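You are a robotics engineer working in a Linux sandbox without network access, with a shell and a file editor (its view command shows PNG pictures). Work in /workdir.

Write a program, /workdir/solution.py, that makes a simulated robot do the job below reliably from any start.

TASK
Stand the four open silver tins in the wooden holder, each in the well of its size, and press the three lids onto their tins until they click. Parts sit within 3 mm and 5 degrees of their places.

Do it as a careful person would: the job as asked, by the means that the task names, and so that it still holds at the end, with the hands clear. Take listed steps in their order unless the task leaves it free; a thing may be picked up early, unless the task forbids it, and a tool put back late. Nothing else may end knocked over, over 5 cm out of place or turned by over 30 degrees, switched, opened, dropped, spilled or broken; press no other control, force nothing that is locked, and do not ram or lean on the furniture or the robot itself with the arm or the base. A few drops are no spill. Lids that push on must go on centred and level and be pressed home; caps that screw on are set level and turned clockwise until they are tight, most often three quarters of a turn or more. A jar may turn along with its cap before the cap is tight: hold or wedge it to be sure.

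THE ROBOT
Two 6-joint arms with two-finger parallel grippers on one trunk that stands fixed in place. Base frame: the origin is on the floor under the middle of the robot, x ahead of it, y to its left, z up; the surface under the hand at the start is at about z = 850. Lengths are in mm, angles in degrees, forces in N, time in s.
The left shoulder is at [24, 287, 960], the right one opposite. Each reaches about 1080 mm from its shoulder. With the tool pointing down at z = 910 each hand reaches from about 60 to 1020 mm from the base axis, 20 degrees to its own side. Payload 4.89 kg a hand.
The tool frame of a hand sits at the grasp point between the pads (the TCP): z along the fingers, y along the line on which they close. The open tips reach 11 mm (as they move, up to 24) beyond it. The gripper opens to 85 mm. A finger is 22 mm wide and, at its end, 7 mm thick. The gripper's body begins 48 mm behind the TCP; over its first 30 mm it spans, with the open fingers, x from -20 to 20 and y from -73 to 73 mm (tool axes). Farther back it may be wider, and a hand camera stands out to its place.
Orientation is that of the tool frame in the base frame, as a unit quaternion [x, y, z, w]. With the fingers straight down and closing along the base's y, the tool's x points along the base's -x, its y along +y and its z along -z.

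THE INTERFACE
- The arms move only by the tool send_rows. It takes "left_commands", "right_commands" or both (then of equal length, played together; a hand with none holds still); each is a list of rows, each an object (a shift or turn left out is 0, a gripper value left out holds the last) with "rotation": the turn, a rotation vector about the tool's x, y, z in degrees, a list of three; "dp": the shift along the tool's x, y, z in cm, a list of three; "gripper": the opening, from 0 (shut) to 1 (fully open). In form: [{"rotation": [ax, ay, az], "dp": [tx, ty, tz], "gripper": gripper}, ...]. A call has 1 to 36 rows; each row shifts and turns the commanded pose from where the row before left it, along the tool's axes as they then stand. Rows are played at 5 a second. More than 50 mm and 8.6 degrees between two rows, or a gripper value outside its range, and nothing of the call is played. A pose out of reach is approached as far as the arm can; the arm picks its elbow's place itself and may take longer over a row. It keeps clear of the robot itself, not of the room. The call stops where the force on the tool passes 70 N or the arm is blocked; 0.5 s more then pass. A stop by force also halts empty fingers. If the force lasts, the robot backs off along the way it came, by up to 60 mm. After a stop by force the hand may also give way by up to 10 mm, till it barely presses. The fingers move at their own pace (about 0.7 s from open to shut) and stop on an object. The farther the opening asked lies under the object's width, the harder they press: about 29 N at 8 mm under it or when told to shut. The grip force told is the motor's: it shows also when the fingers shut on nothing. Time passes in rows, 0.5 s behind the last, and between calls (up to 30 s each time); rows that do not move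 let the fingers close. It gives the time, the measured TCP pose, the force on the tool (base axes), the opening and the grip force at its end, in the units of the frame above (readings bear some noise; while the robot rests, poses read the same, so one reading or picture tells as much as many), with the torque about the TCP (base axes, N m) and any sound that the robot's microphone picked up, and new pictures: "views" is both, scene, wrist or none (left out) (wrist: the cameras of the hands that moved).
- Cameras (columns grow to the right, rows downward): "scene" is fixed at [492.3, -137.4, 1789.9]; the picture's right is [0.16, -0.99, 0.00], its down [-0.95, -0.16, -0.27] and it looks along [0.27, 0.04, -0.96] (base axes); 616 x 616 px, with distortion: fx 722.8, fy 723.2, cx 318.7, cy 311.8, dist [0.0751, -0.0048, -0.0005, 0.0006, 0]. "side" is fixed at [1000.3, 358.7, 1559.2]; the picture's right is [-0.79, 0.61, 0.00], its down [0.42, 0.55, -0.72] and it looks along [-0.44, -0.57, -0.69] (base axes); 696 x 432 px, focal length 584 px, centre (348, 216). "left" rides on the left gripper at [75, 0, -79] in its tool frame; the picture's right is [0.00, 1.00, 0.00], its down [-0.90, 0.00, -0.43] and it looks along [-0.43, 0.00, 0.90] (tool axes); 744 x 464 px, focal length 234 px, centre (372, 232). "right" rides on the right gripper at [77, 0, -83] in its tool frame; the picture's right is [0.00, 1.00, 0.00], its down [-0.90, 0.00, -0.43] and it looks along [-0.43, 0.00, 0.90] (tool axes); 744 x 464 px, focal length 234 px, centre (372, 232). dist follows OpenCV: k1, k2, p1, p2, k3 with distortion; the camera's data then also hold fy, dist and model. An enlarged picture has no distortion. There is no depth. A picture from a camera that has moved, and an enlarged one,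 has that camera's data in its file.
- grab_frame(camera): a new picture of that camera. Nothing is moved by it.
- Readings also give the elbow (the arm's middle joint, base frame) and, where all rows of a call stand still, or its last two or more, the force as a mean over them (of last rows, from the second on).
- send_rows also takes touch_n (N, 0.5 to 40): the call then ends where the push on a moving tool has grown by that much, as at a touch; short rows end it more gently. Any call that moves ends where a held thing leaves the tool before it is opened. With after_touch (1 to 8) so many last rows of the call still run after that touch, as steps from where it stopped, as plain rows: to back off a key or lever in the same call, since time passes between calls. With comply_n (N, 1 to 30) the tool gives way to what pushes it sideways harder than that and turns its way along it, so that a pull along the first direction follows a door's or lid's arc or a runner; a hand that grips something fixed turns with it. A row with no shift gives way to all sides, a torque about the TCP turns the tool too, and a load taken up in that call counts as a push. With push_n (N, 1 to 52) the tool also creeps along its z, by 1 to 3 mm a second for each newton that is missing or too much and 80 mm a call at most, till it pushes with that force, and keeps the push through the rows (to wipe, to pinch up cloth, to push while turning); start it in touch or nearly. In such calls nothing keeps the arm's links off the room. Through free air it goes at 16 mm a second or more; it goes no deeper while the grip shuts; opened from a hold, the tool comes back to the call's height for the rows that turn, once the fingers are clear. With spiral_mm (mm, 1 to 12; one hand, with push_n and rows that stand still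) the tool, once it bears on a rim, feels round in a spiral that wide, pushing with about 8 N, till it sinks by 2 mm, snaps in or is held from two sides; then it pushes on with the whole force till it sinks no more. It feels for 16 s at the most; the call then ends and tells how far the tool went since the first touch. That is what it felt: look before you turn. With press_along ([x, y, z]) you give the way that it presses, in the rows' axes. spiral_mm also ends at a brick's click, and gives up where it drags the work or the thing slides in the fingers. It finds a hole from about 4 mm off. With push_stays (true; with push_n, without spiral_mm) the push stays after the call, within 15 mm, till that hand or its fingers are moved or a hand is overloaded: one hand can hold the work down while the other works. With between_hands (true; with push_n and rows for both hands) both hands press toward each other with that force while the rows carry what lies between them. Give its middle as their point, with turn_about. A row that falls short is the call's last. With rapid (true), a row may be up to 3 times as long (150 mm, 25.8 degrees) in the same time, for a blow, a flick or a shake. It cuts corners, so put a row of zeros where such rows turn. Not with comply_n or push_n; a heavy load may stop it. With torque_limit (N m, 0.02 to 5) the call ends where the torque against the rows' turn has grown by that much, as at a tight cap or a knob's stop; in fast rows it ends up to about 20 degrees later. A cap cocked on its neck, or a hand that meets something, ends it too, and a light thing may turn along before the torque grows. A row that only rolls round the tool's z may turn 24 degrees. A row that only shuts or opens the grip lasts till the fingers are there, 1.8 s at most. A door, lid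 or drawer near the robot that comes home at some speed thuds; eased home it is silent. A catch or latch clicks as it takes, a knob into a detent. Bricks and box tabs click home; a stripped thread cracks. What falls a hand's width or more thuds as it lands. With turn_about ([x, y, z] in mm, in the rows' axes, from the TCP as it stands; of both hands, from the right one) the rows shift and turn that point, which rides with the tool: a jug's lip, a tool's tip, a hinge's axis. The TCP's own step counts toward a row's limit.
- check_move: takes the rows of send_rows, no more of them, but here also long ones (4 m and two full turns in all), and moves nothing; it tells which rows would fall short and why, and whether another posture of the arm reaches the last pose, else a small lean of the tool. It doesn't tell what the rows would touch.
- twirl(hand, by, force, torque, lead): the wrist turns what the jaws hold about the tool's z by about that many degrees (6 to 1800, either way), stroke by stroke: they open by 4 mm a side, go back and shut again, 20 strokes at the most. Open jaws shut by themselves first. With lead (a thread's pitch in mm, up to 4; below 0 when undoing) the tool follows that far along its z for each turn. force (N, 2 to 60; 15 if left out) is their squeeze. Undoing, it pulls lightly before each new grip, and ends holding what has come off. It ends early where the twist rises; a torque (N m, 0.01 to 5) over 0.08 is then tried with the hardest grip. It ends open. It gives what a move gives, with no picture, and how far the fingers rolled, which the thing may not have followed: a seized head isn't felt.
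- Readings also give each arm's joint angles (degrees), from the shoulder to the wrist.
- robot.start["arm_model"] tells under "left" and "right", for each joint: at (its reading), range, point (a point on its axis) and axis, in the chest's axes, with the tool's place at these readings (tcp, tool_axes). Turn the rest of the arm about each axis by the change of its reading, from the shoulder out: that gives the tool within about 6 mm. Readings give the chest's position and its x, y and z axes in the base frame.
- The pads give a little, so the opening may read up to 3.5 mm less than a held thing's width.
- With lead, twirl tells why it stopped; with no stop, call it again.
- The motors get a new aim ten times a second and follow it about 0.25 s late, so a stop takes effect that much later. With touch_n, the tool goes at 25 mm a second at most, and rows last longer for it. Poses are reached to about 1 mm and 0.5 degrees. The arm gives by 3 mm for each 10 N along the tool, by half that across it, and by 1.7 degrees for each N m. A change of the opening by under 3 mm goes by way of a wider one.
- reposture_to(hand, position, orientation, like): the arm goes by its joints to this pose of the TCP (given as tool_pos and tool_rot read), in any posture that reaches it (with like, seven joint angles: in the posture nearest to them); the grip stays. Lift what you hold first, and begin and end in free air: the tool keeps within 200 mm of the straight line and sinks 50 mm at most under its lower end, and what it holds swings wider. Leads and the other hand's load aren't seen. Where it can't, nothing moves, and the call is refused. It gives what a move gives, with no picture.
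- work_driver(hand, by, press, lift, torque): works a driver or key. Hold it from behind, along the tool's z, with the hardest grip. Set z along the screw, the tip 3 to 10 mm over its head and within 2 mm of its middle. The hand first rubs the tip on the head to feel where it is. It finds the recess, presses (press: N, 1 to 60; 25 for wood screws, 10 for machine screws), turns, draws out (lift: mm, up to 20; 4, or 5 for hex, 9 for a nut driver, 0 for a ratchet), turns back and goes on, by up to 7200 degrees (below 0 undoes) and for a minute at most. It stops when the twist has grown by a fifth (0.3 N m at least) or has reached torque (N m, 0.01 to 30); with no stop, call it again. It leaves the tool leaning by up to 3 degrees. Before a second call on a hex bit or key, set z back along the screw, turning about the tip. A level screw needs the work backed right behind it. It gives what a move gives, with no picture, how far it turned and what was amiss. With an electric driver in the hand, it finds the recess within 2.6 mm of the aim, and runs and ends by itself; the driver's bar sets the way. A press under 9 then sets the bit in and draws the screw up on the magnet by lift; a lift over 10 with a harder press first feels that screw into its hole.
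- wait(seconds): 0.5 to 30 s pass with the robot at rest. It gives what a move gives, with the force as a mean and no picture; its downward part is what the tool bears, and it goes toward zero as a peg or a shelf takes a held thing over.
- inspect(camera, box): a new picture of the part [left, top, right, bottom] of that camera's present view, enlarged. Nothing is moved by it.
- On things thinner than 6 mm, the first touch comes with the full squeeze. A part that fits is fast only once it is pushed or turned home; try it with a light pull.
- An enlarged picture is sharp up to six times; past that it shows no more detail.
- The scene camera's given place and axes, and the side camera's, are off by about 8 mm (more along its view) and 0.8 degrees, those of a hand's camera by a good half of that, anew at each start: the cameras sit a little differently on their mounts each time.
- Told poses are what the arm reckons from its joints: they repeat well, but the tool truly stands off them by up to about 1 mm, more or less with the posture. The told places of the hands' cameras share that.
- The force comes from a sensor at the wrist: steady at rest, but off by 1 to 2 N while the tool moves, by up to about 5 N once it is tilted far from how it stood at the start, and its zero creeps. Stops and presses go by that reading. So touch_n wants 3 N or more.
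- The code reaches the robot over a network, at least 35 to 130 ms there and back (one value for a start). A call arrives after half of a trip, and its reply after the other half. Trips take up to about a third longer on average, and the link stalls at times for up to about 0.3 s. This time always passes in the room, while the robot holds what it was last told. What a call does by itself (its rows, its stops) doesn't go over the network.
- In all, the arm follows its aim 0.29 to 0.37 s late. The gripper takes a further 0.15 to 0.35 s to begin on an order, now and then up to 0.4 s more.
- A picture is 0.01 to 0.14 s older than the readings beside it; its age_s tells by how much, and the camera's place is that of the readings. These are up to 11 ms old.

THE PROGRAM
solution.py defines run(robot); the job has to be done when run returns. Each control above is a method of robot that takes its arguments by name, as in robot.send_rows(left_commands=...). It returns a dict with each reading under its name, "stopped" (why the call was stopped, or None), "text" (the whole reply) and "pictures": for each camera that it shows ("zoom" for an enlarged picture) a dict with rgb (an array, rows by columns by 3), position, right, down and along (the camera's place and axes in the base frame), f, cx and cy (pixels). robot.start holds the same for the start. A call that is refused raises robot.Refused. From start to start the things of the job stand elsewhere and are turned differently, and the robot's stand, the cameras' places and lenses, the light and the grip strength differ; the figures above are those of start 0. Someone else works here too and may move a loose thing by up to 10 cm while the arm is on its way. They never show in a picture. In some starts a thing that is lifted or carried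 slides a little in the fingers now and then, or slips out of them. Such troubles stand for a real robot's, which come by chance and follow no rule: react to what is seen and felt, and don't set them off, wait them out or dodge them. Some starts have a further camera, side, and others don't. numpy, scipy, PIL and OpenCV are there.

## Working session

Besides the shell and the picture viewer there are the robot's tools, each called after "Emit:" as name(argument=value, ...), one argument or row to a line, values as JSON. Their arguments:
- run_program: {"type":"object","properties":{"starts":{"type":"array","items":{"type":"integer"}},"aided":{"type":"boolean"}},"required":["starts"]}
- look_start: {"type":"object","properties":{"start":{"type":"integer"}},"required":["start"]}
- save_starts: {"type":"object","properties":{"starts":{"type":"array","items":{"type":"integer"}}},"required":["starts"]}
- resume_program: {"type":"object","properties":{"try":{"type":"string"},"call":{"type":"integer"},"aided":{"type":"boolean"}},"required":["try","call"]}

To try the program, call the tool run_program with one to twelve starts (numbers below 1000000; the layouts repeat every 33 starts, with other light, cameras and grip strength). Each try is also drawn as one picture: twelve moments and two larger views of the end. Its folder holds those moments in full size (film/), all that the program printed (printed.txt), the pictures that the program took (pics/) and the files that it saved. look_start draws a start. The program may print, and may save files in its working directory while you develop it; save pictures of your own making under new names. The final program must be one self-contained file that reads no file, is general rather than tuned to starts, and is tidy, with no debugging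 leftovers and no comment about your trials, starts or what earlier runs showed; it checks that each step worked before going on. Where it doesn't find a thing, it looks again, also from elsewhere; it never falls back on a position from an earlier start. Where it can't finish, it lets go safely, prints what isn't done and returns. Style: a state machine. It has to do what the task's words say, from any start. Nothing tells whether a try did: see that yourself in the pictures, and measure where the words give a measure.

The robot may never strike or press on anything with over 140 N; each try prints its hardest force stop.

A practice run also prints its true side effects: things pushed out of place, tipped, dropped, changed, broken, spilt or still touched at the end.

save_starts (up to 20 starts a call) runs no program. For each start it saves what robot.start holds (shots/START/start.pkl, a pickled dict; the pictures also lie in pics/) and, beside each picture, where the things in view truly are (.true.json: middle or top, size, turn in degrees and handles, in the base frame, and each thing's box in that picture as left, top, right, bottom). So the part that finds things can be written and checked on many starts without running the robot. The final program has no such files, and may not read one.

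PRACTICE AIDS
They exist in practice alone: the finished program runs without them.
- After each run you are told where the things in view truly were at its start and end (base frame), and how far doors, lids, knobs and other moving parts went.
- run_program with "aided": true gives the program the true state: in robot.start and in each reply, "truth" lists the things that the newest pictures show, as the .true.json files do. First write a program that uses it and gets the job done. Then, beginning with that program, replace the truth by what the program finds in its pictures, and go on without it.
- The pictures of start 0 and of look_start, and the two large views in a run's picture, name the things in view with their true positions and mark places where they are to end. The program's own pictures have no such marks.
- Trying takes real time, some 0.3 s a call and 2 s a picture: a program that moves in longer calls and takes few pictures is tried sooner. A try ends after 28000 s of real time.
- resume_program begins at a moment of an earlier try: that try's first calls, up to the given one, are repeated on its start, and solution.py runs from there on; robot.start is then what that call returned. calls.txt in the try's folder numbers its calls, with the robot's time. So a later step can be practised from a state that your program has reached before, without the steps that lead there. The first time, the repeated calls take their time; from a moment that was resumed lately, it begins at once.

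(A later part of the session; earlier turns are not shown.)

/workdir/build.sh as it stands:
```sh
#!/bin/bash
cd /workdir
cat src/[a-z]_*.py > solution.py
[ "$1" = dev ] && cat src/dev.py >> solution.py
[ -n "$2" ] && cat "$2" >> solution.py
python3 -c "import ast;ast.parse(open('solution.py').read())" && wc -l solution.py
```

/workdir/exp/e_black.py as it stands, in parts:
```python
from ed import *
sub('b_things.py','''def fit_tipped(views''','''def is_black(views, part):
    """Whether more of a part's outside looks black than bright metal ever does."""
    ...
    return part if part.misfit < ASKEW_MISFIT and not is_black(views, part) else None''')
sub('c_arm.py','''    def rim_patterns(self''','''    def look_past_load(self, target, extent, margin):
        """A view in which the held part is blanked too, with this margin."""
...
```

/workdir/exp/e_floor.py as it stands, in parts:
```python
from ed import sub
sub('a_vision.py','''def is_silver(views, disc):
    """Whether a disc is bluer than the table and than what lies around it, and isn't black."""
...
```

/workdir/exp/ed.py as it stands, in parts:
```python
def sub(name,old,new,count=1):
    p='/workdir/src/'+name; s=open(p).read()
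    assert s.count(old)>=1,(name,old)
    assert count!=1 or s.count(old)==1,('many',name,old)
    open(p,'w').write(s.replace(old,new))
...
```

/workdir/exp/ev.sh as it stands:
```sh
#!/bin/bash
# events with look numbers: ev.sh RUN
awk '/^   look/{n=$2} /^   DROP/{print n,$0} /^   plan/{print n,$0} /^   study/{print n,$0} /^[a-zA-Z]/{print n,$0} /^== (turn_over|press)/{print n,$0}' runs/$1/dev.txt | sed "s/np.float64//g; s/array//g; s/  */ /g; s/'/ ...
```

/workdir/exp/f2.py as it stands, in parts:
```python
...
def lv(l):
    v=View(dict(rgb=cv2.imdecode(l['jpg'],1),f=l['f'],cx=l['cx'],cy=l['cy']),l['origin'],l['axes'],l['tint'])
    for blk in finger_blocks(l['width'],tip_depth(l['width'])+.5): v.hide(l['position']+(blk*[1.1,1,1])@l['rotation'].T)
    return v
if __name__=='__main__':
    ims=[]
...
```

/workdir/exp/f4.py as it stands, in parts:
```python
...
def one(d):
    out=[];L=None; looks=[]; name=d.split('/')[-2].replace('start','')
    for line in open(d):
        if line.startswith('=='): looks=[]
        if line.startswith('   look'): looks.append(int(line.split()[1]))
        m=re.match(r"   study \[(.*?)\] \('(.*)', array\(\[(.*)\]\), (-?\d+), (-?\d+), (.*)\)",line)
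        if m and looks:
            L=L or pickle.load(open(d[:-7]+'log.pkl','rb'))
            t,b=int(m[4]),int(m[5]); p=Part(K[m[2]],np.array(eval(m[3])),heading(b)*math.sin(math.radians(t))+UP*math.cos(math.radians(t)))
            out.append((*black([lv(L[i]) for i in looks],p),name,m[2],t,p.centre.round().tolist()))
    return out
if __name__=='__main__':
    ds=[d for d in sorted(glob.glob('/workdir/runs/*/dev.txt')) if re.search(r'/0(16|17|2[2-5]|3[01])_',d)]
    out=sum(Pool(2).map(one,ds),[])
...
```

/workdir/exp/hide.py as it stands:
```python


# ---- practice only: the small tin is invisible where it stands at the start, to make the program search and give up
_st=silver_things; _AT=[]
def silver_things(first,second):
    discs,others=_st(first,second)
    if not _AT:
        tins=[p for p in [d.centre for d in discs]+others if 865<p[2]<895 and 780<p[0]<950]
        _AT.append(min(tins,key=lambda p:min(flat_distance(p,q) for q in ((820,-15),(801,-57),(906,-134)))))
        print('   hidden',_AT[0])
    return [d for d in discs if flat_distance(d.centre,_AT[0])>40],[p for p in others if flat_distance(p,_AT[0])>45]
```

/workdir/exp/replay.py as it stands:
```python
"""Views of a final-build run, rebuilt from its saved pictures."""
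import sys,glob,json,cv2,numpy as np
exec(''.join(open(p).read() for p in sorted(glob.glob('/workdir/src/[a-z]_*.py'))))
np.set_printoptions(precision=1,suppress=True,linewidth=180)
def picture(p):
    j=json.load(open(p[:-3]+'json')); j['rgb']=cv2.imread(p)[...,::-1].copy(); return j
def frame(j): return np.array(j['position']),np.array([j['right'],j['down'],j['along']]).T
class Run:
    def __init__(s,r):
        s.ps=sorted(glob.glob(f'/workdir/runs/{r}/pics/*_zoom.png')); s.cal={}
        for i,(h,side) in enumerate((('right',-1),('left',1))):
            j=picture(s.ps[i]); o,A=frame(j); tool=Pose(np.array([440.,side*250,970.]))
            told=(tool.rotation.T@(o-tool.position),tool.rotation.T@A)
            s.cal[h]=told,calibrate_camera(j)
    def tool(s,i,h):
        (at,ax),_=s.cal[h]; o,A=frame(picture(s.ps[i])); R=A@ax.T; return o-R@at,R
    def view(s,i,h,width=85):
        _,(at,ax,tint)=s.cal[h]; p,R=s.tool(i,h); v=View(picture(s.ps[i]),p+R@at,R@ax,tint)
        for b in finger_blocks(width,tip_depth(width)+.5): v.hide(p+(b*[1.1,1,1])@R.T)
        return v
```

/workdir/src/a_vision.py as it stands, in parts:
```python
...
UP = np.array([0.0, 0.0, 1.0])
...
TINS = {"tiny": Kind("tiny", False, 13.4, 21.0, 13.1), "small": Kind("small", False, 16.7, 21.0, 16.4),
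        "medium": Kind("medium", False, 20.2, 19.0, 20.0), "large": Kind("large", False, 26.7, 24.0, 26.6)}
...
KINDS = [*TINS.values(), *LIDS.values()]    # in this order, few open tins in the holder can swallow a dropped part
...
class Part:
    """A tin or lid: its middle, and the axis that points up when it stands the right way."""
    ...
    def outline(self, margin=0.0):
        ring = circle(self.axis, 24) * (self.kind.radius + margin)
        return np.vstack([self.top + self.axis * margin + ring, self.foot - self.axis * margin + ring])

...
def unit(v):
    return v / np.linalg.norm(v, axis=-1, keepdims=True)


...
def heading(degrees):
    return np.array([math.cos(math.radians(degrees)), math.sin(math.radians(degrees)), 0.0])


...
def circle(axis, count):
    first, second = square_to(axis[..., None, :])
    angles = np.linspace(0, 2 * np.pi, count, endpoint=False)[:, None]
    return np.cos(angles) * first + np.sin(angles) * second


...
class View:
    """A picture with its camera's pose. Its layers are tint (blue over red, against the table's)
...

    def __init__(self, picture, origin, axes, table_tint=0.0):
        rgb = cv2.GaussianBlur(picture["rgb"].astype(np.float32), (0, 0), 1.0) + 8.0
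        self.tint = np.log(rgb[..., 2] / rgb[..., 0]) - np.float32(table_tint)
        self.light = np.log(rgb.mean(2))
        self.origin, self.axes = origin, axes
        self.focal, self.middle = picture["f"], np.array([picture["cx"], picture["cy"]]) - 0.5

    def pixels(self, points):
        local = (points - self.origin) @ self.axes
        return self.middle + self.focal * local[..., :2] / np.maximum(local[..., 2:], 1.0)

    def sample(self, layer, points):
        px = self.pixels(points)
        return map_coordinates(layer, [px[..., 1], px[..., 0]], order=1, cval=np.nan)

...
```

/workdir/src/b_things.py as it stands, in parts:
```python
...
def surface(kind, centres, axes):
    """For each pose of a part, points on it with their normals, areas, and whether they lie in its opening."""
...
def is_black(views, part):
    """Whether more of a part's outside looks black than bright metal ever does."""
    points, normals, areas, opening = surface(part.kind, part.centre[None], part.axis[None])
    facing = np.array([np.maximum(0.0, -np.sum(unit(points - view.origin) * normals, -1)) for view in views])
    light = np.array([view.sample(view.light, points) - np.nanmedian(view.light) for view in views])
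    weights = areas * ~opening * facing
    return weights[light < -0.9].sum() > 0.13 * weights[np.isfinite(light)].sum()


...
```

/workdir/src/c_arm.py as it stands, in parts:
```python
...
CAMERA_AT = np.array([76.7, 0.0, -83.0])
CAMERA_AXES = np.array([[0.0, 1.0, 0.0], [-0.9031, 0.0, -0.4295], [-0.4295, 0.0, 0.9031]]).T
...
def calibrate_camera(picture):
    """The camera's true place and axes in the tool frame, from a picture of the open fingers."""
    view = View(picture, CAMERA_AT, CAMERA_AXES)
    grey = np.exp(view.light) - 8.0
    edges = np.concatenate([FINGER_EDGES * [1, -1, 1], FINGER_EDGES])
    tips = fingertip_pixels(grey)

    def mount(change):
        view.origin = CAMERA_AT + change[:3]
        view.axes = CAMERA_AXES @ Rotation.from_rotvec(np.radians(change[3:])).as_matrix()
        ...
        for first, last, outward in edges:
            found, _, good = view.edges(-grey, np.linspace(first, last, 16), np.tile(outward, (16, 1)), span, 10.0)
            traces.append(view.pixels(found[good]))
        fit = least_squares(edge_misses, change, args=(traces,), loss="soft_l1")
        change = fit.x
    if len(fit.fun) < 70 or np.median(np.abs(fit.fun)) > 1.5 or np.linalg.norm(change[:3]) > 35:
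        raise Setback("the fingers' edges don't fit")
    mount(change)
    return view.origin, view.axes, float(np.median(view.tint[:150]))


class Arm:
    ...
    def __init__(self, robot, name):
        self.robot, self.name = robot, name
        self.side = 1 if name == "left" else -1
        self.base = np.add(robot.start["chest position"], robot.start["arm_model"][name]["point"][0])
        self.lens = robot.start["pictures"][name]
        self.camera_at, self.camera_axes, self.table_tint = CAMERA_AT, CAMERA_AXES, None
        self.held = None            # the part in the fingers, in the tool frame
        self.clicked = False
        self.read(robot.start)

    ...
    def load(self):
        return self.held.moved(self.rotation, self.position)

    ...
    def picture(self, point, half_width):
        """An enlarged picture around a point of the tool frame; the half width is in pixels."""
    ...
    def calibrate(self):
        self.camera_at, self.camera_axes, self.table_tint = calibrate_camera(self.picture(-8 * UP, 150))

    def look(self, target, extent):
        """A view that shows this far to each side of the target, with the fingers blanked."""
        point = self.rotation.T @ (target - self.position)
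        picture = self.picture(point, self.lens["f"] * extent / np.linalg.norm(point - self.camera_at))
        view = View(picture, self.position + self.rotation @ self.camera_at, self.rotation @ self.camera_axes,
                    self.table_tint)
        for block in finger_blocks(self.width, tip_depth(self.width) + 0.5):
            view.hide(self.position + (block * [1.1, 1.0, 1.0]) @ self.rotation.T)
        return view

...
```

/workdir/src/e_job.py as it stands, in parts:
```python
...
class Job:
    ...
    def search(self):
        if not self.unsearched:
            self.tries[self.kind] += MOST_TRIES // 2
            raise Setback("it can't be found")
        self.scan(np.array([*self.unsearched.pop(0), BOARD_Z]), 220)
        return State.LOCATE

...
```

```bash
cd /workdir; bash exp/ev.sh 032_start142; echo; bash exp/ev.sh 032_start135; echo; grep -A14 '^== cap large lid' runs/032_start135/dev.txt | cut -c1-170 | head -30
```

```text
9 plan [ 781.2 -279.1 872.5] tilt 0 brg 0 (right, [ 782.2, -280.2, 898.3], -50, 10, [842.2, 80.3, 899.8], 30, 10, TO_GOAL, 4.2)
36 search (small tin): it cant be found
40 plan [ 817.9 -156.9 871.5] tilt 0 brg 0 (left, [ 818.7, -157.3, 897.4], -30, 16, [911.8, 81. , 898.9], -10, 16, TO_GOAL, 8.6)
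44 seat (medium tin): it slipped out of the fingers
51 plan [ 917.3 -248.8 874. ] tilt 0 brg 0 (right, [ 919.5, -248.8, 895.4], 0, 16, [913.2, 9. , 896.9], 30, 16, TO_GOAL, 9.3)
61 study [ 812.4 -389.6 873.2] None
66 study [ 882.2 -504. 865.1] None
71 study [ 944.7 -445. 866.8] None
75 study [984.7 217.8 865.8] None
80 study [928.9 298.2 867.3] (small tin, [928.4, 299.1, 866.1], 69, 3, 0.1)
80 plan [928.4 299.1 866.1] tilt 69 brg 3 (left, [925.8, 298.9, 886. ], 3, 7, [564.2, -2.4, 886.1], -30, -14, TO_TABLE, 100.7)
80 pick (small tin): the fingers met something on the way down
87 study [ 815.4 -396.5 875.4] None
92 study [ 874.5 -519. 865.3] None
96 study [989.3 227.7 866.7] None
103 study [906.5 92.9 887.2] None
120 study [ 873.8 -465.7 904.8] None
130 study [936.7 239.7 868.5] None
132 search (small tin): it cant be found
136 plan [736.1 106.3 855. ] tilt 0 brg 0 (left, [738.2, 108.1, 874.4], 40, 16, [913.9, 9.1, 902.9], -10, 16, TO_GOAL, 19.3)
141 == press large lid t=846.5 n=353
143 plan [739.7 -54.9 855. ] tilt 0 brg 0 (left, [739.7, -54.9, 875.9], -30, 0, [839.1, 81.5, 901.4], -10, 0, TO_GOAL, 5.9)
145 cap (tiny lid): it slipped out of the fingers
149 plan [751.4 75. 855. ] tilt 0 brg 0 (left, [751.4, 75. , 875.9], -20, 0, [840.4, 81.7, 901.4], -30, 0, TO_GOAL, 5.9)
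154 == press tiny lid t=916.2 n=398
156 Not in place: small tin, small lid.

9 plan [665.1 -46.4 872.5] tilt 0 brg 0 (left, [665.1, -46.4, 896.6], -30, 0, [739.9, 182. , 898.1], -10, 0, TO_GOAL, 0.0)
21 study [891.6 325.4 866.8] None
39 search (small tin): it cant be found
43 plan [729.8 -35.8 871.5] tilt 0 brg 0 (left, [729.8, -35.8, 895.1], -30, 0, [811.2, 180.5, 896.6], -10, 0, TO_GOAL, 0.1)
44 pick (medium tin): the fingers hold something 0 mm wide
48 plan [ 664.2 -107.4 871.5] tilt 0 brg 0 (left, [ 664.2, -107.4, 895.1], -30, 0, [811.2, 180.5, 896.6], -10, 0, TO_GOAL, 0.1)
55 plan [ 770.6 -164.9 874. ] tilt 0 brg 0 (right, [ 771.7, -164.7, 894.3], 10, 8, [810.7, 110.3, 895.8], 40, 8, TO_GOAL, 2.3)
65 study [ 671.3 -270.9 875.8] None
70 study [ 940.7 -392.4 902. ] None
81 study [804.8 181.9 895. ] None
94 study [ 986.8 -417.5 872.7] None
101 study [ 894.4 -180.6 911.7] None
108 study [891.1 324.9 866.9] None
108 search (small tin): it cant be found
112 plan [631.6 203.2 855. ] tilt 0 brg 0 (left, [631.6, 203.2, 871.8], -70, 0, [811.3, 108.8, 900.3], -10, 0, TO_GOAL, 6.8)
118 == press large lid t=746.2 n=304
120 plan [638.9 44.6 855. ] tilt 0 brg 0 (left, [638.9, 44.6, 875.9], -80, 0, [739.4, 180.9, 901.4], -20, 0, TO_GOAL, 7.2)
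125 == press tiny lid t=798.2 n=333
127 Not in place: small tin, small lid.

== cap large lid t=721.9 n=289
   look 115 left [811.4 108.5 945.7]
   grip zero 0.85 [(0.0, 0.85, [0.0, 0.0]), (-6.0, 0.55, [-4.5, 6.0]), (6.0, 0.58, [-6.0, 3.0])]
   look 116 left [811.4 108.5 945.7]
   look 117 left [811.  108.5 960.6]
   disc (array([ 0.4, -0.9,  0. ]), 'r 26.79/26.60 sh 1.00', array([811.7, 107.9, 887.5]))
   call 298 left {'touch_n': 4.0} [812.3, 107.9, 907.9] F [0.3, 0.6, 0.7] w 56.4  stopped in row 9 (left hand): the force on the tool changed  []
   call 299 left {'touch_n': 9} [812.2, 107.5, 902.5] F [-1.0, 1.0, 2.0] w 56.4  stopped in row 13 (left hand): the force on the tool changed []
   call 300 left {'touch_n': 14} [812.1, 107.9, 901.0] F [-2.7, 2.0, 2.5] w 56.4 snap stopped in row 10 (left hand): the force on the tool changed []
   call 301 left {} [812.7, 107.6, 900.8] F [0.0, 0.3, 0.6] w 66.0   []
== verify large lid t=744.7 n=302
   look 118 left [811.2 108.8 958.3]
   disc (array([ 0.7, -1. ,  0. ]), 'r 27.45/27.40 sh 1.00', array([812. , 107.8, 888.5]))
== press large lid t=746.2 n=304
   call 307 left {'touch_n': 30} [811.9, 108.1, 913.2] F [-0.4, 0.3, 3.6] w 0.0  stopped in row 26 (left hand): the force on the tool changed []
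```

```bash
cd /workdir && cat > exp/f5.py <<'EOF'
from f2 import *
L=pickle.load(open('/workdir/runs/032_start142/log.pkl','rb'))
ims=[]
for i in (76,77,78,79,80,81):
    l=L[i]; im=cv2.imdecode(l['jpg'],1)[...,::-1].copy(); v=lv(l)
    p=Part(TINS['small'],np.array([928.4,299.1,866.1]),heading(3)*math.sin(math.radians(69))+UP*math.cos(math.radians(69)))
    for q in v.pixels(p.outline()): cv2.circle(im,tuple(int(a) for a in q),1,(0,0,255),-1)
    ims.append(cv2.resize(im,(558,348)))
cv2.imwrite('pics/a.png',np.vstack([np.hstack(ims[:3]),np.hstack(ims[3:])]))
EOF
python3 exp/f5.py; grep -n -B22 -A14 'study \[928.9' runs/032_start142/dev.txt | cut -c1-200
```

```text
373-   fit fit_tipped small tin [926.8 360.3 862.6] [930.2 362.4 868. ] 65 0.55
374-   fit fit_leaning small tin [926.8 360.3 862.6] [940.3 365.7 861.1] 20 1.76
375-   fit fit_tipped small tin [889.9 310.7 897.5] [897.2 289.3 899.4] 62 0.66
376-   fit fit_leaning small tin [889.9 310.7 897.5] [912.2 288.3 888.1] 21 1.93
377-== study small tin t=397.9 n=192
378-   look 74 left [973.2 247.3 944.9]
379-   look 75 left [967.6 219.2 948.7]
380-   study [984.7 217.8 865.8] None
381-== locate small tin t=415.2 n=196
382-   look 76 left [ 924.3  340.5 1007.7]
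383-   look 77 left [ 919.5  255.9 1006.4]
384-   scene [('tiny tin', [839, 81, 874], 0, 0.1), ('medium tin', [911, 81, 873], 0, 0.0), ('large tin', [910, 10, 876], 0, 0.0), ('large lid', [736, 106, 855], 0, 0.1), ('small lid', [730, 5, 855], 
385-   fit fit_tipped small tin [840.6 361.6 876.4] [837.8 342.  875.5] 61 0.72
386-   fit fit_leaning small tin [840.6 361.6 876.4] [842.4 367.3 860.7] 24 0.98
387-   fit fit_tipped small tin [945.2 361.6 858.5] [936.3 362.5 867.3] 63 0.58
388-   fit fit_leaning small tin [945.2 361.6 858.5] [940.2 365.6 861.8] 21 0.79
389-   fit fit_tipped small tin [983.5 139.  855. ] [974.9 143.2 868.5] 149 0.53
390-   fit fit_leaning small tin [983.5 139.  855. ] [970.4 141.3 864.3] 73 0.83
391-== study small tin t=420.7 n=200
392-   look 78 left [928.4 297.8 952.5]
393-   look 79 left [929.2 298.9 952.5]
394-   look 80 left [928.9 298.2 952.4]
395:   study [928.9 298.2 867.3] ('small tin', array([928.4, 299.1, 866.1]), 69, 3, 0.1)
396-== pick small tin t=436.7 n=206
397-   plan [928.4 299.1 866.1] tilt 69 brg 3 ('left', array([925.8, 298.9, 886. ]), 3, 7, array([564.2,  -2.4, 886.1]), -30, -14, 'TO_TABLE', 100.7)
398-   call 210 left {'touch_n': 4.0} [925.8, 298.9, 889.9] F [-0.3, -0.9, 1.0] w 49.1  stopped in row 17 (left hand): the force on the tool changed []
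399-pick (small tin): the fingers met something on the way down
400-== recover small tin t=448.6 n=210
401-   call 211 left {} [925.8, 299.0, 889.9] F [-0.5, -0.9, 0.4] w 57.2   []
402-   look 81 left [ 914.2  341.  1061. ]
403-   look 82 left [ 908.3  256.9 1060.9]
404-   scene [('tiny tin', [839, 81, 874], 0, 0.1), ('medium tin', [911, 81, 873], 0, 0.0), ('large tin', [910, 10, 876], 0, 0.0), ('large lid', [736, 106, 855], 0, 0.1), ('small lid', [730, 5, 855], 
405-== choose small tin t=456.4 n=217
406-== locate small tin t=456.4 n=217
407-   fit fit_tipped small tin [912.1 348.1 903.1] [923.3 345.9 894.9] 65 0.61
408-   fit fit_leaning small tin [912.1 348.1 903.1] [925.7 326.4 895.7] 53 0.91
409-   fit fit_tipped small tin [824.1 352.2 892.7] [815.9 326.9 884.2] 12 0.71
```

View /workdir/pics/a.png

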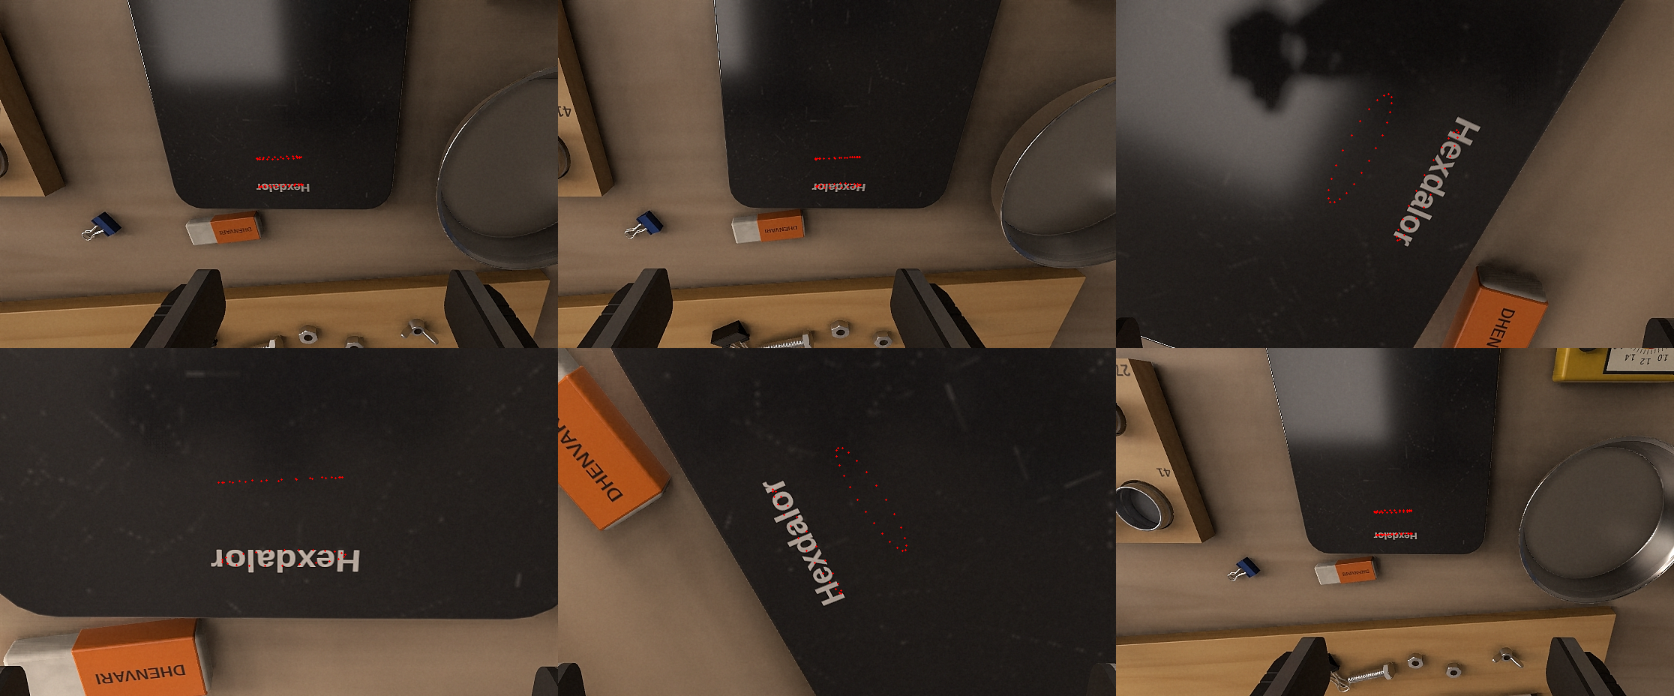

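```bash
cd /workdir && cat > exp/f6.py <<'EOF'
from f2 import *
import re
from multiprocessing import Pool
K={str(k):k for k in KINDS}
def black(vs,p,ref):
    points,normals,areas,opening=surface(p.kind,p.centre[None],p.axis[None]); points,normals=points[0],normals[0]
    num=np.zeros(3); den=0
    for v in vs:
        w=areas*~opening*np.maximum(0,-np.sum(unit(points-v.origin)*normals,-1))
        l=v.sample(v.light,points)-ref; w=w*np.isfinite(l)
        num+=[w[l<t].sum() for t in(-.7,-.9,-1.1)]; den+=w.sum()
    return (num/den).round(2).tolist()
def one(d):
    out=[];L=None; looks=[]; name=d.split('/')[-2].replace('start','')
    for line in open(d):
        if line.startswith('=='): looks=[]
        if line.startswith('   look'): looks.append(int(line.split()[1]))
        m=re.match(r"   study \[(.*?)\] \('(.*)', array\(\[(.*)\]\), (-?\d+), (-?\d+), (.*)\)",line)
        if m and looks:
            L=L or pickle.load(open(d[:-7]+'log.pkl','rb'))
            hand=L[looks[0]]['hand']; c=[l for l in L if l['state']=='cal' and l['hand']==hand][-1]
            ref=float(np.median(View(dict(rgb=cv2.imdecode(c['jpg'],1),f=1,cx=0,cy=0),0,0).light[:150]))
            t,b=int(m[4]),int(m[5]); p=Part(K[m[2]],np.array(eval(m[3])),heading(b)*math.sin(math.radians(t))+UP*math.cos(math.radians(t)))
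            vs=[lv(L[i]) for i in looks]
            out.append((black(vs,p,ref),round(float(np.mean([np.nanmedian(v.light) for v in vs])-ref),2),name,m[2],t,p.centre.round().tolist()))
    return out
if __name__=='__main__':
    ds=[d for d in sorted(glob.glob('/workdir/runs/*/dev.txt')) if re.search(r'/0(16|17|2[2-5]|3[012])_',d)]
    out=sum(Pool(2).map(one,ds),[])
    out.sort(key=lambda o:-o[0][1]); print(len(out)); [print(o) for o in out[:18]]
    print('view median less table',np.percentile([o[1] for o in out],[0,2,10,50,90,100]).round(2).tolist())
EOF
timeout 550 python3 exp/f6.py
```

```text
83
([0.95, 0.74, 0.36], -0.17, '031_135', 'small tin', 55, [660.0, 335.0, 867.0])
([0.91, 0.65, 0.41], -0.18, '031_135', 'small tin', 55, [661.0, 335.0, 867.0])
([0.93, 0.63, 0.1], -0.9, '032_142', 'small tin', 69, [928.0, 299.0, 866.0])
([0.51, 0.33, 0.33], -0.33, '031_142', 'small tin', 41, [814.0, -389.0, 868.0])
([0.4, 0.31, 0.28], -0.31, '031_142', 'small tin', 42, [813.0, -390.0, 869.0])
([0.4, 0.26, 0.25], -0.31, '031_142', 'small tin', 42, [814.0, -389.0, 870.0])
([0.23, 0.23, 0.23], -0.05, '030_154', 'small tin', 41, [745.0, -387.0, 866.0])
([0.46, 0.22, 0.19], -0.36, '031_142', 'small tin', 41, [814.0, -390.0, 868.0])
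([0.06, 0.06, 0.05], -0.1, '023_16', 'tiny tin', 97, [948.0, 16.0, 862.0])
([0.11, 0.05, 0.0], -0.08, '017_99', 'tiny tin', 38, [722.0, -321.0, 866.0])
([0.18, 0.05, 0.0], -0.27, '022_10', 'large tin', 144, [914.0, -41.0, 875.0])
([0.09, 0.05, 0.05], -0.1, '023_16', 'tiny tin', 97, [946.0, 16.0, 862.0])
([0.19, 0.05, 0.01], -0.38, '024_24', 'medium tin', 15, [810.0, 32.0, 877.0])
([0.06, 0.04, 0.04], 0.02, '022_4', 'tiny tin', 159, [842.0, 64.0, 859.0])
([0.06, 0.04, 0.02], -0.19, '024_20', 'tiny lid', 53, [835.0, 126.0, 882.0])
([0.23, 0.04, 0.0], -0.11, '024_24', 'tiny lid', 178, [561.0, 0.0, 854.0])
([0.13, 0.03, 0.0], 0.12, '016_12', 'small tin', 4, [927.0, -220.0, 870.0])
([0.09, 0.02, 0.0], -0.0, '016_0', 'tiny tin', 40, [722.0, -320.0, 866.0])
view median less table [-0.9, -0.39, -0.3, -0.1, 0.02, 0.12]
```

```bash
cd /workdir && cat > exp/f7.py <<'EOF'
from f2 import *
import re
from multiprocessing import Pool
def one(d):
    L=pickle.load(open(d[:-7]+'log.pkl','rb')); name=d.split('/')[-2].replace('start','')
    ref={c['hand']:float(np.median(View(dict(rgb=cv2.imdecode(c['jpg'],1),f=1,cx=0,cy=0),0,0).light[:150])) for c in L if c['state']=='cal'}
    if len(ref)<2: return None
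    m=lambda st:[round(float(np.nanmedian(lv(l).light)-ref[l['hand']]),2) for l in L if l['state']==st and (st!='pick' or l['held'] is None)]
    a,b=m('pick'),m('study')
    return (min(a+b or [0]),max(a+b or [0]),name,[round(math.exp(r)) for r in ref.values()])
if __name__=='__main__':
    ds=[d for d in sorted(glob.glob('/workdir/runs/*/dev.txt')) if re.search(r'/0(16|17|25)_',d)]
    out=sorted(filter(None,Pool(2).map(one,ds))); print(len(out)); [print(o) for o in out[:8]+out[-2:]]
EOF
timeout 550 python3 exp/f7.py
sed -i 's/(-.7,-.9,-1.1)/(-.8,-1.0,-1.05)/' exp/f6.py; timeout 400 python3 exp/f6.py | head -14
```

```text
34
(-0.43, -0.03, '016_27', [152, 122])
(-0.39, 0.1, '017_100', [150, 138])
(-0.35, 0.12, '016_9', [152, 139])
(-0.33, 0.15, '016_0', [159, 152])
(-0.32, 0.07, '017_105', [157, 139])
(-0.32, 0.18, '017_113', [177, 126])
(-0.31, 0.03, '025_132', [145, 120])
(-0.3, 0.16, '016_28', [175, 117])
(-0.11, 0.24, '017_103', [139, 128])
(-0.08, 0.27, '016_42', [179, 131])
83
([0.87, 0.61, 0.5], -0.18, '031_135', 'small tin', 55, [661.0, 335.0, 867.0])
([0.91, 0.46, 0.38], -0.17, '031_135', 'small tin', 55, [660.0, 335.0, 867.0])
([0.89, 0.44, 0.24], -0.9, '032_142', 'small tin', 69, [928.0, 299.0, 866.0])
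([0.37, 0.33, 0.33], -0.33, '031_142', 'small tin', 41, [814.0, -389.0, 868.0])
([0.34, 0.28, 0.28], -0.31, '031_142', 'small tin', 42, [813.0, -390.0, 869.0])
([0.29, 0.25, 0.25], -0.31, '031_142', 'small tin', 42, [814.0, -389.0, 870.0])
([0.23, 0.23, 0.23], -0.05, '030_154', 'small tin', 41, [745.0, -387.0, 866.0])
([0.28, 0.21, 0.19], -0.36, '031_142', 'small tin', 41, [814.0, -390.0, 868.0])
([0.06, 0.06, 0.06], -0.1, '023_16', 'tiny tin', 97, [948.0, 16.0, 862.0])
([0.07, 0.05, 0.05], -0.1, '023_16', 'tiny tin', 97, [946.0, 16.0, 862.0])
([0.05, 0.04, 0.04], 0.02, '022_4', 'tiny tin', 159, [842.0, 64.0, 859.0])
([0.06, 0.03, 0.01], -0.08, '017_99', 'tiny tin', 38, [722.0, -321.0, 866.0])
([0.04, 0.02, 0.02], -0.0, '016_0', 'tiny tin', 40, [722.0, -320.0, 866.0])
```

```bash
cd /workdir && cat > exp/e_black2.py <<'EOF'
from ed import *
sub('a_vision.py','''    def __init__(self, picture, origin, axes, table_tint=0.0):''','''    def __init__(self, picture, origin, axes, table_tint=0.0, table_light=0.0):''')
sub('a_vision.py','''        self.light = np.log(rgb.mean(2))
''','''        self.light, self.table_light = np.log(rgb.mean(2)), table_light
''')
sub('b_things.py','''    light = np.array([view.sample(view.light, points) - np.nanmedian(view.light) for view in views])
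    weights = areas * ~opening * facing
    return weights[light < -0.9].sum() > 0.13 * weights[np.isfinite(light)].sum()''','''    light = np.array([view.sample(view.light, points) - view.table_light for view in views])
    weights = areas * ~opening * facing
    return weights[light < -1.0].sum() > 0.15 * weights[np.isfinite(light)].sum()''')
sub('c_arm.py','''    """The camera's true place and axes in the tool frame, from a picture of the open fingers."""''','''    """The camera's true place and axes in the tool frame, from a picture of the open fingers over the table;
    and the table's tint and light."""''')
sub('c_arm.py','''    return view.origin, view.axes, float(np.median(view.tint[:150]))''','''    return view.origin, view.axes, float(np.median(view.tint[:150])), float(np.median(view.light[:150]))''')
sub('c_arm.py','''        self.camera_at, self.camera_axes, self.table_tint = CAMERA_AT, CAMERA_AXES, None
''','''        self.camera_at, self.camera_axes, self.table_tint, self.table_light = CAMERA_AT, CAMERA_AXES, None, None
''')
sub('c_arm.py','''        self.camera_at, self.camera_axes, self.table_tint = calibrate_camera(self.picture(-8 * UP, 150))''','''        picture = self.picture(-8 * UP, 150)
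        self.camera_at, self.camera_axes, self.table_tint, self.table_light = calibrate_camera(picture)''')
sub('c_arm.py','''                    self.table_tint)
''','''                    self.table_tint, self.table_light)
''')
EOF
python3 exp/e_black2.py && sed -i 's/_,(at,ax,tint)=s.cal\[h\]/_,(at,ax,tint,lt)=s.cal[h]/; s/p+R@at,R@ax,tint)/p+R@at,R@ax,tint,lt)/' exp/replay.py && awk 'length>120' src/[a-z]_*.py
./build.sh dev exp/hide.py
```

```text
1679 solution.py
```

Emit:
run_program(
  starts=[142,150],
)

```text
start 142: the program ran to its end; ended at 797 s after 368 calls; force stops 0; side effects: none; picture: runs/033_start142/film.png
truly, at the start (base frame, mm): tiny silver tin middle [781.0, -280.0, 873.0], turned -176.0 degrees; small silver tin middle [906.0, -134.0, 873.0], turned -137.0 degrees; silver disc tin middle [818.0, -158.0, 871.0], turned -113.0 degrees; large silver tin middle [917.0, -250.0, 874.0], turned -91.0 degrees; tiny silver lid middle [740.0, -55.0, 855.0], turned -90.0 degrees; small silver lid middle [730.0, 5.0, 855.0], turned -82.0 degrees; large silver lid middle [736.0, 106.0, 855.0], turned -77.0 degrees; pick-up magnet middle [740.0, 170.0, 872.0], turned -90.0 degrees; kitchen scale tare button middle [764.0, 245.0, 869.0], slid to -0.0 (shut 0.0, open 2.0); glass bowl middle [799.0, -384.0, 890.0], turned -90.0 degrees
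truly, at the end (base frame, mm): tiny silver tin middle [841.0, 81.0, 874.0], turned -96.0 degrees; small silver tin middle [906.0, -134.0, 873.0], turned -137.0 degrees; silver disc tin middle [912.0, 81.0, 873.0], turned -82.0 degrees; large silver tin middle [911.0, 9.0, 876.0], turned -46.0 degrees; tiny silver lid middle [841.0, 81.0, 881.0], turned -60.0 degrees; small silver lid middle [730.0, 5.0, 855.0], turned -82.0 degrees; large silver lid middle [911.0, 9.0, 884.0], turned -147.0 degrees; cell tester middle [769.0, 475.0, 862.0], turned -90.0 degrees; cell tester test button middle [790.0, 444.0, 876.0], slid to -0.0 (shut 0.0, open 5.0); aa battery middle [737.0, 600.0, 857.0], turned -82.0 degrees; glass bowl middle [799.0, -384.0, 890.0], turned -90.0 degrees; small binder clip jaw middle [798.0, -389.0, 874.0], turned to -0.0 degrees (shut 0.0, open 38.0); small binder clip middle [798.0, -388.0, 872.0], turned -109.0 degrees; small binder clip lever middle [802.0, -394.0, 879.0], turned to -0.0 degrees (shut 0.0, open 160.0); small binder clip lever middle [802.0, -393.0, 876.0], turned to -0.0 degrees (shut 0.0, open 160.0)
truly, parts that move: kitchen scale tare button slides from 0 (shut) to 2 (open) mm: -0 at the start, -0 to -0 on the way, -0 at the end; small binder clip jaw turns from 0 (shut) to 38 (open) degrees: -0 at the start, -0 to -0 on the way, -0 at the end; small binder clip lever turns from 0 (shut) to 160 (open) degrees: -0 at the start, -0 to -0 on the way, -0 at the end; small binder clip lever turns from 0 (shut) to 160 (open) degrees: -0 at the start, -0 to -0 on the way, -0 at the end; small binder clip jaw turns from 0 (shut) to 38 (open) degrees: -0 at the start, -0 to -0 on the way, -0 at the end; small binder clip jaw turns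 from 0 (shut) to 38 (open) degrees: -0 at the start, -0 to -0 on the way, -0 at the end; cell tester test button slides from 0 (shut) to 5 (open) mm: -0 at the start, -0 to -0 on the way, -0 at the end; small binder clip lever turns from 0 (shut) to 160 (open) degrees: -0 at the start, -0 to -0 on the way, -0 at the end
search (small tin): it can't be found
seat (medium tin): it slipped out of the fingers
search (small tin): it can't be found
Not in place: small tin, small lid. t 797.2

start 150: the program ran to its end; ended at 598 s after 300 calls; force stops 0; side effects: none; picture: runs/033_start150/film.png
truly, at the start (base frame, mm): tiny silver tin middle [653.0, -48.0, 873.0], turned -87.0 degrees; small silver tin middle [820.0, -15.0, 873.0], turned -90.0 degrees; silver disc tin middle [765.0, -38.0, 871.0], turned -166.0 degrees; large silver tin middle [785.0, -115.0, 874.0], turned -90.0 degrees; tiny silver lid middle [632.0, 96.0, 855.0], turned -90.0 degrees; small silver lid middle [645.0, 151.0, 855.0], turned -89.0 degrees; large silver lid middle [646.0, 244.0, 855.0], turned -103.0 degrees; glass bowl middle [699.0, -234.0, 890.0], turned -90.0 degrees; pick-up magnet middle [640.0, 320.0, 872.0], turned -90.0 degrees; small binder clip lever middle [702.0, -244.0, 879.0], turned to -0.0 degrees (shut 0.0, open 160.0); small binder clip jaw middle [698.0, -239.0, 874.0], turned to -0.0 degrees (shut 0.0, open 38.0); small binder clip lever middle [702.0, -244.0, 876.0], turned to -0.0 degrees (shut 0.0, open 160.0); small binder clip middle [698.0, -239.0, 872.0], turned -109.0 degrees; small binder clip jaw middle [719.0, -248.0, 879.0], turned to -0.0 degrees (shut 0.0, open 38.0); small binder clip middle [719.0, -248.0,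 877.0], turned 77.0 degrees; kitchen scale tare button middle [664.0, 395.0, 869.0], slid to -0.0 (shut 0.0, open 2.0)
truly, at the end (base frame, mm): tiny silver tin middle [740.0, 230.0, 874.0], turned -57.0 degrees; small silver tin middle [820.0, -15.0, 873.0], turned -90.0 degrees; silver disc tin middle [810.0, 230.0, 873.0], turned -147.0 degrees; large silver tin middle [812.0, 158.0, 876.0], turned -100.0 degrees; tiny silver lid middle [740.0, 230.0, 881.0], turned -50.0 degrees; small silver lid middle [645.0, 151.0, 855.0], turned -89.0 degrees; large silver lid middle [812.0, 158.0, 884.0], turned -84.0 degrees; pick-up magnet middle [640.0, 320.0, 872.0], turned -90.0 degrees; kitchen scale tare button middle [664.0, 395.0, 869.0], slid to -0.0 (shut 0.0, open 2.0); foam screen wiper middle [680.0, -570.0, 865.0]; cell tester test button middle [690.0, 594.0, 876.0], slid to -0.0 (shut 0.0, open 5.0); cell tester spring contact middle [636.0, 655.0, 869.0], slid to -0.0 (shut 0.0, open 1.0); cell tester middle [669.0, 625.0, 862.0], turned -90.0 degrees; usb stick middle [650.0, -650.0, 854.0], turned -65.0 degrees; glass bowl middle [699.0, -234.0, 890.0], turned -90.0 degrees; small binder clip lever middle [702.0, -244.0, 879.0], turned to -0.0 degrees (shut 0.0, open 160.0)
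truly, parts that move: small binder clip lever turns from 0 (shut) to 160 (open) degrees: -0 at the start, -0 to -0 on the way, -0 at the end; small binder clip jaw turns from 0 (shut) to 38 (open) degrees: -0 at the start, -0 to -0 on the way, -0 at the end; small binder clip lever turns from 0 (shut) to 160 (open) degrees: -0 at the start, -0 to -0 on the way, -0 at the end; small binder clip jaw turns from 0 (shut) to 38 (open) degrees: -0 at the start, -0 to -0 on the way, -0 at the end; kitchen scale tare button slides from 0 (shut) to 2 (open) mm: -0 at the start, -0 to -0 on the way, -0 at the end; cell tester test button slides from 0 (shut) to 5 (open) mm: -0 at the start, -0 to -0 on the way, -0 at the end; cell tester spring contact slides from 0 (shut) to 1 (open) mm: -0 at the start, -0 to -0 on the way, -0 at the end; small binder clip lever turns from 0 (shut) to 160 (open) degrees: -0 at the start, -0 to -0 on the way, -0 at the end
search (small tin): it can't be found
pick (medium tin): the medium tin isn't where it was expected
search (small tin): it can't be found
Not in place: small tin, small lid. t 597.7
```

```bash
cd /workdir && ./build.sh && cp solution.py exp/final_034.py && rm -rf exp/src_034 && mkdir exp/src_034 && cp src/*.py exp/src_034/ && grep -nE "practice|pickle|open\(|truth|debug|TODO" solution.py; (python3 -m pyflakes solution.py 2>&1 | head); awk 'length>120' solution.py; cat exp/ends.py
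```

```text
1565 solution.py
python3.13: No module named pyflakes
import sys,glob,json,cv2,numpy as np
def aim(p,z):
    j=json.load(open(p)); r,d,a,o=(np.array(j[k],float) for k in('right','down','along','position'))
    ray=a+r*(372-j['cx'])/j['f']+d*(232-j['cy'])/j['f']
    return o+ray*(z-o[2])/ray[2], j['f']
rows=[]
for r in [p for a in sys.argv[1:] for p in sorted(glob.glob('runs/'+a))]:
    ps=sorted(glob.glob(r+'/pics/*_zoom.json'))
    centre=(aim(ps[-1],872)[0]+aim(ps[-2],872)[0])/2
    row=[]
    for p in ps:
        q,f=aim(p,885); o=np.array(json.load(open(p))['position'])
        if 38<np.linalg.norm((q-centre)[:2])<64 and 150<np.linalg.norm(q-o)<185 and f>700:
            im=cv2.imread(p[:-4]+'png')[62:402,202:542]
            row.append(cv2.resize(im,(96,96),interpolation=cv2.INTER_AREA))
    row=row[-14:]; row+= [np.zeros((96,96,3),np.uint8)]*(14-len(row))
    row.append(cv2.resize(cv2.imread(ps[-1][:-4]+'png')[52:412,122:622],(133,96),interpolation=cv2.INTER_AREA))
    row=np.hstack(row); cv2.putText(row,r.split('start')[1],(2,14),0,.5,(0,255,255),2); rows.append(row)
cv2.imwrite('pics/a.png',np.vstack(rows))
```

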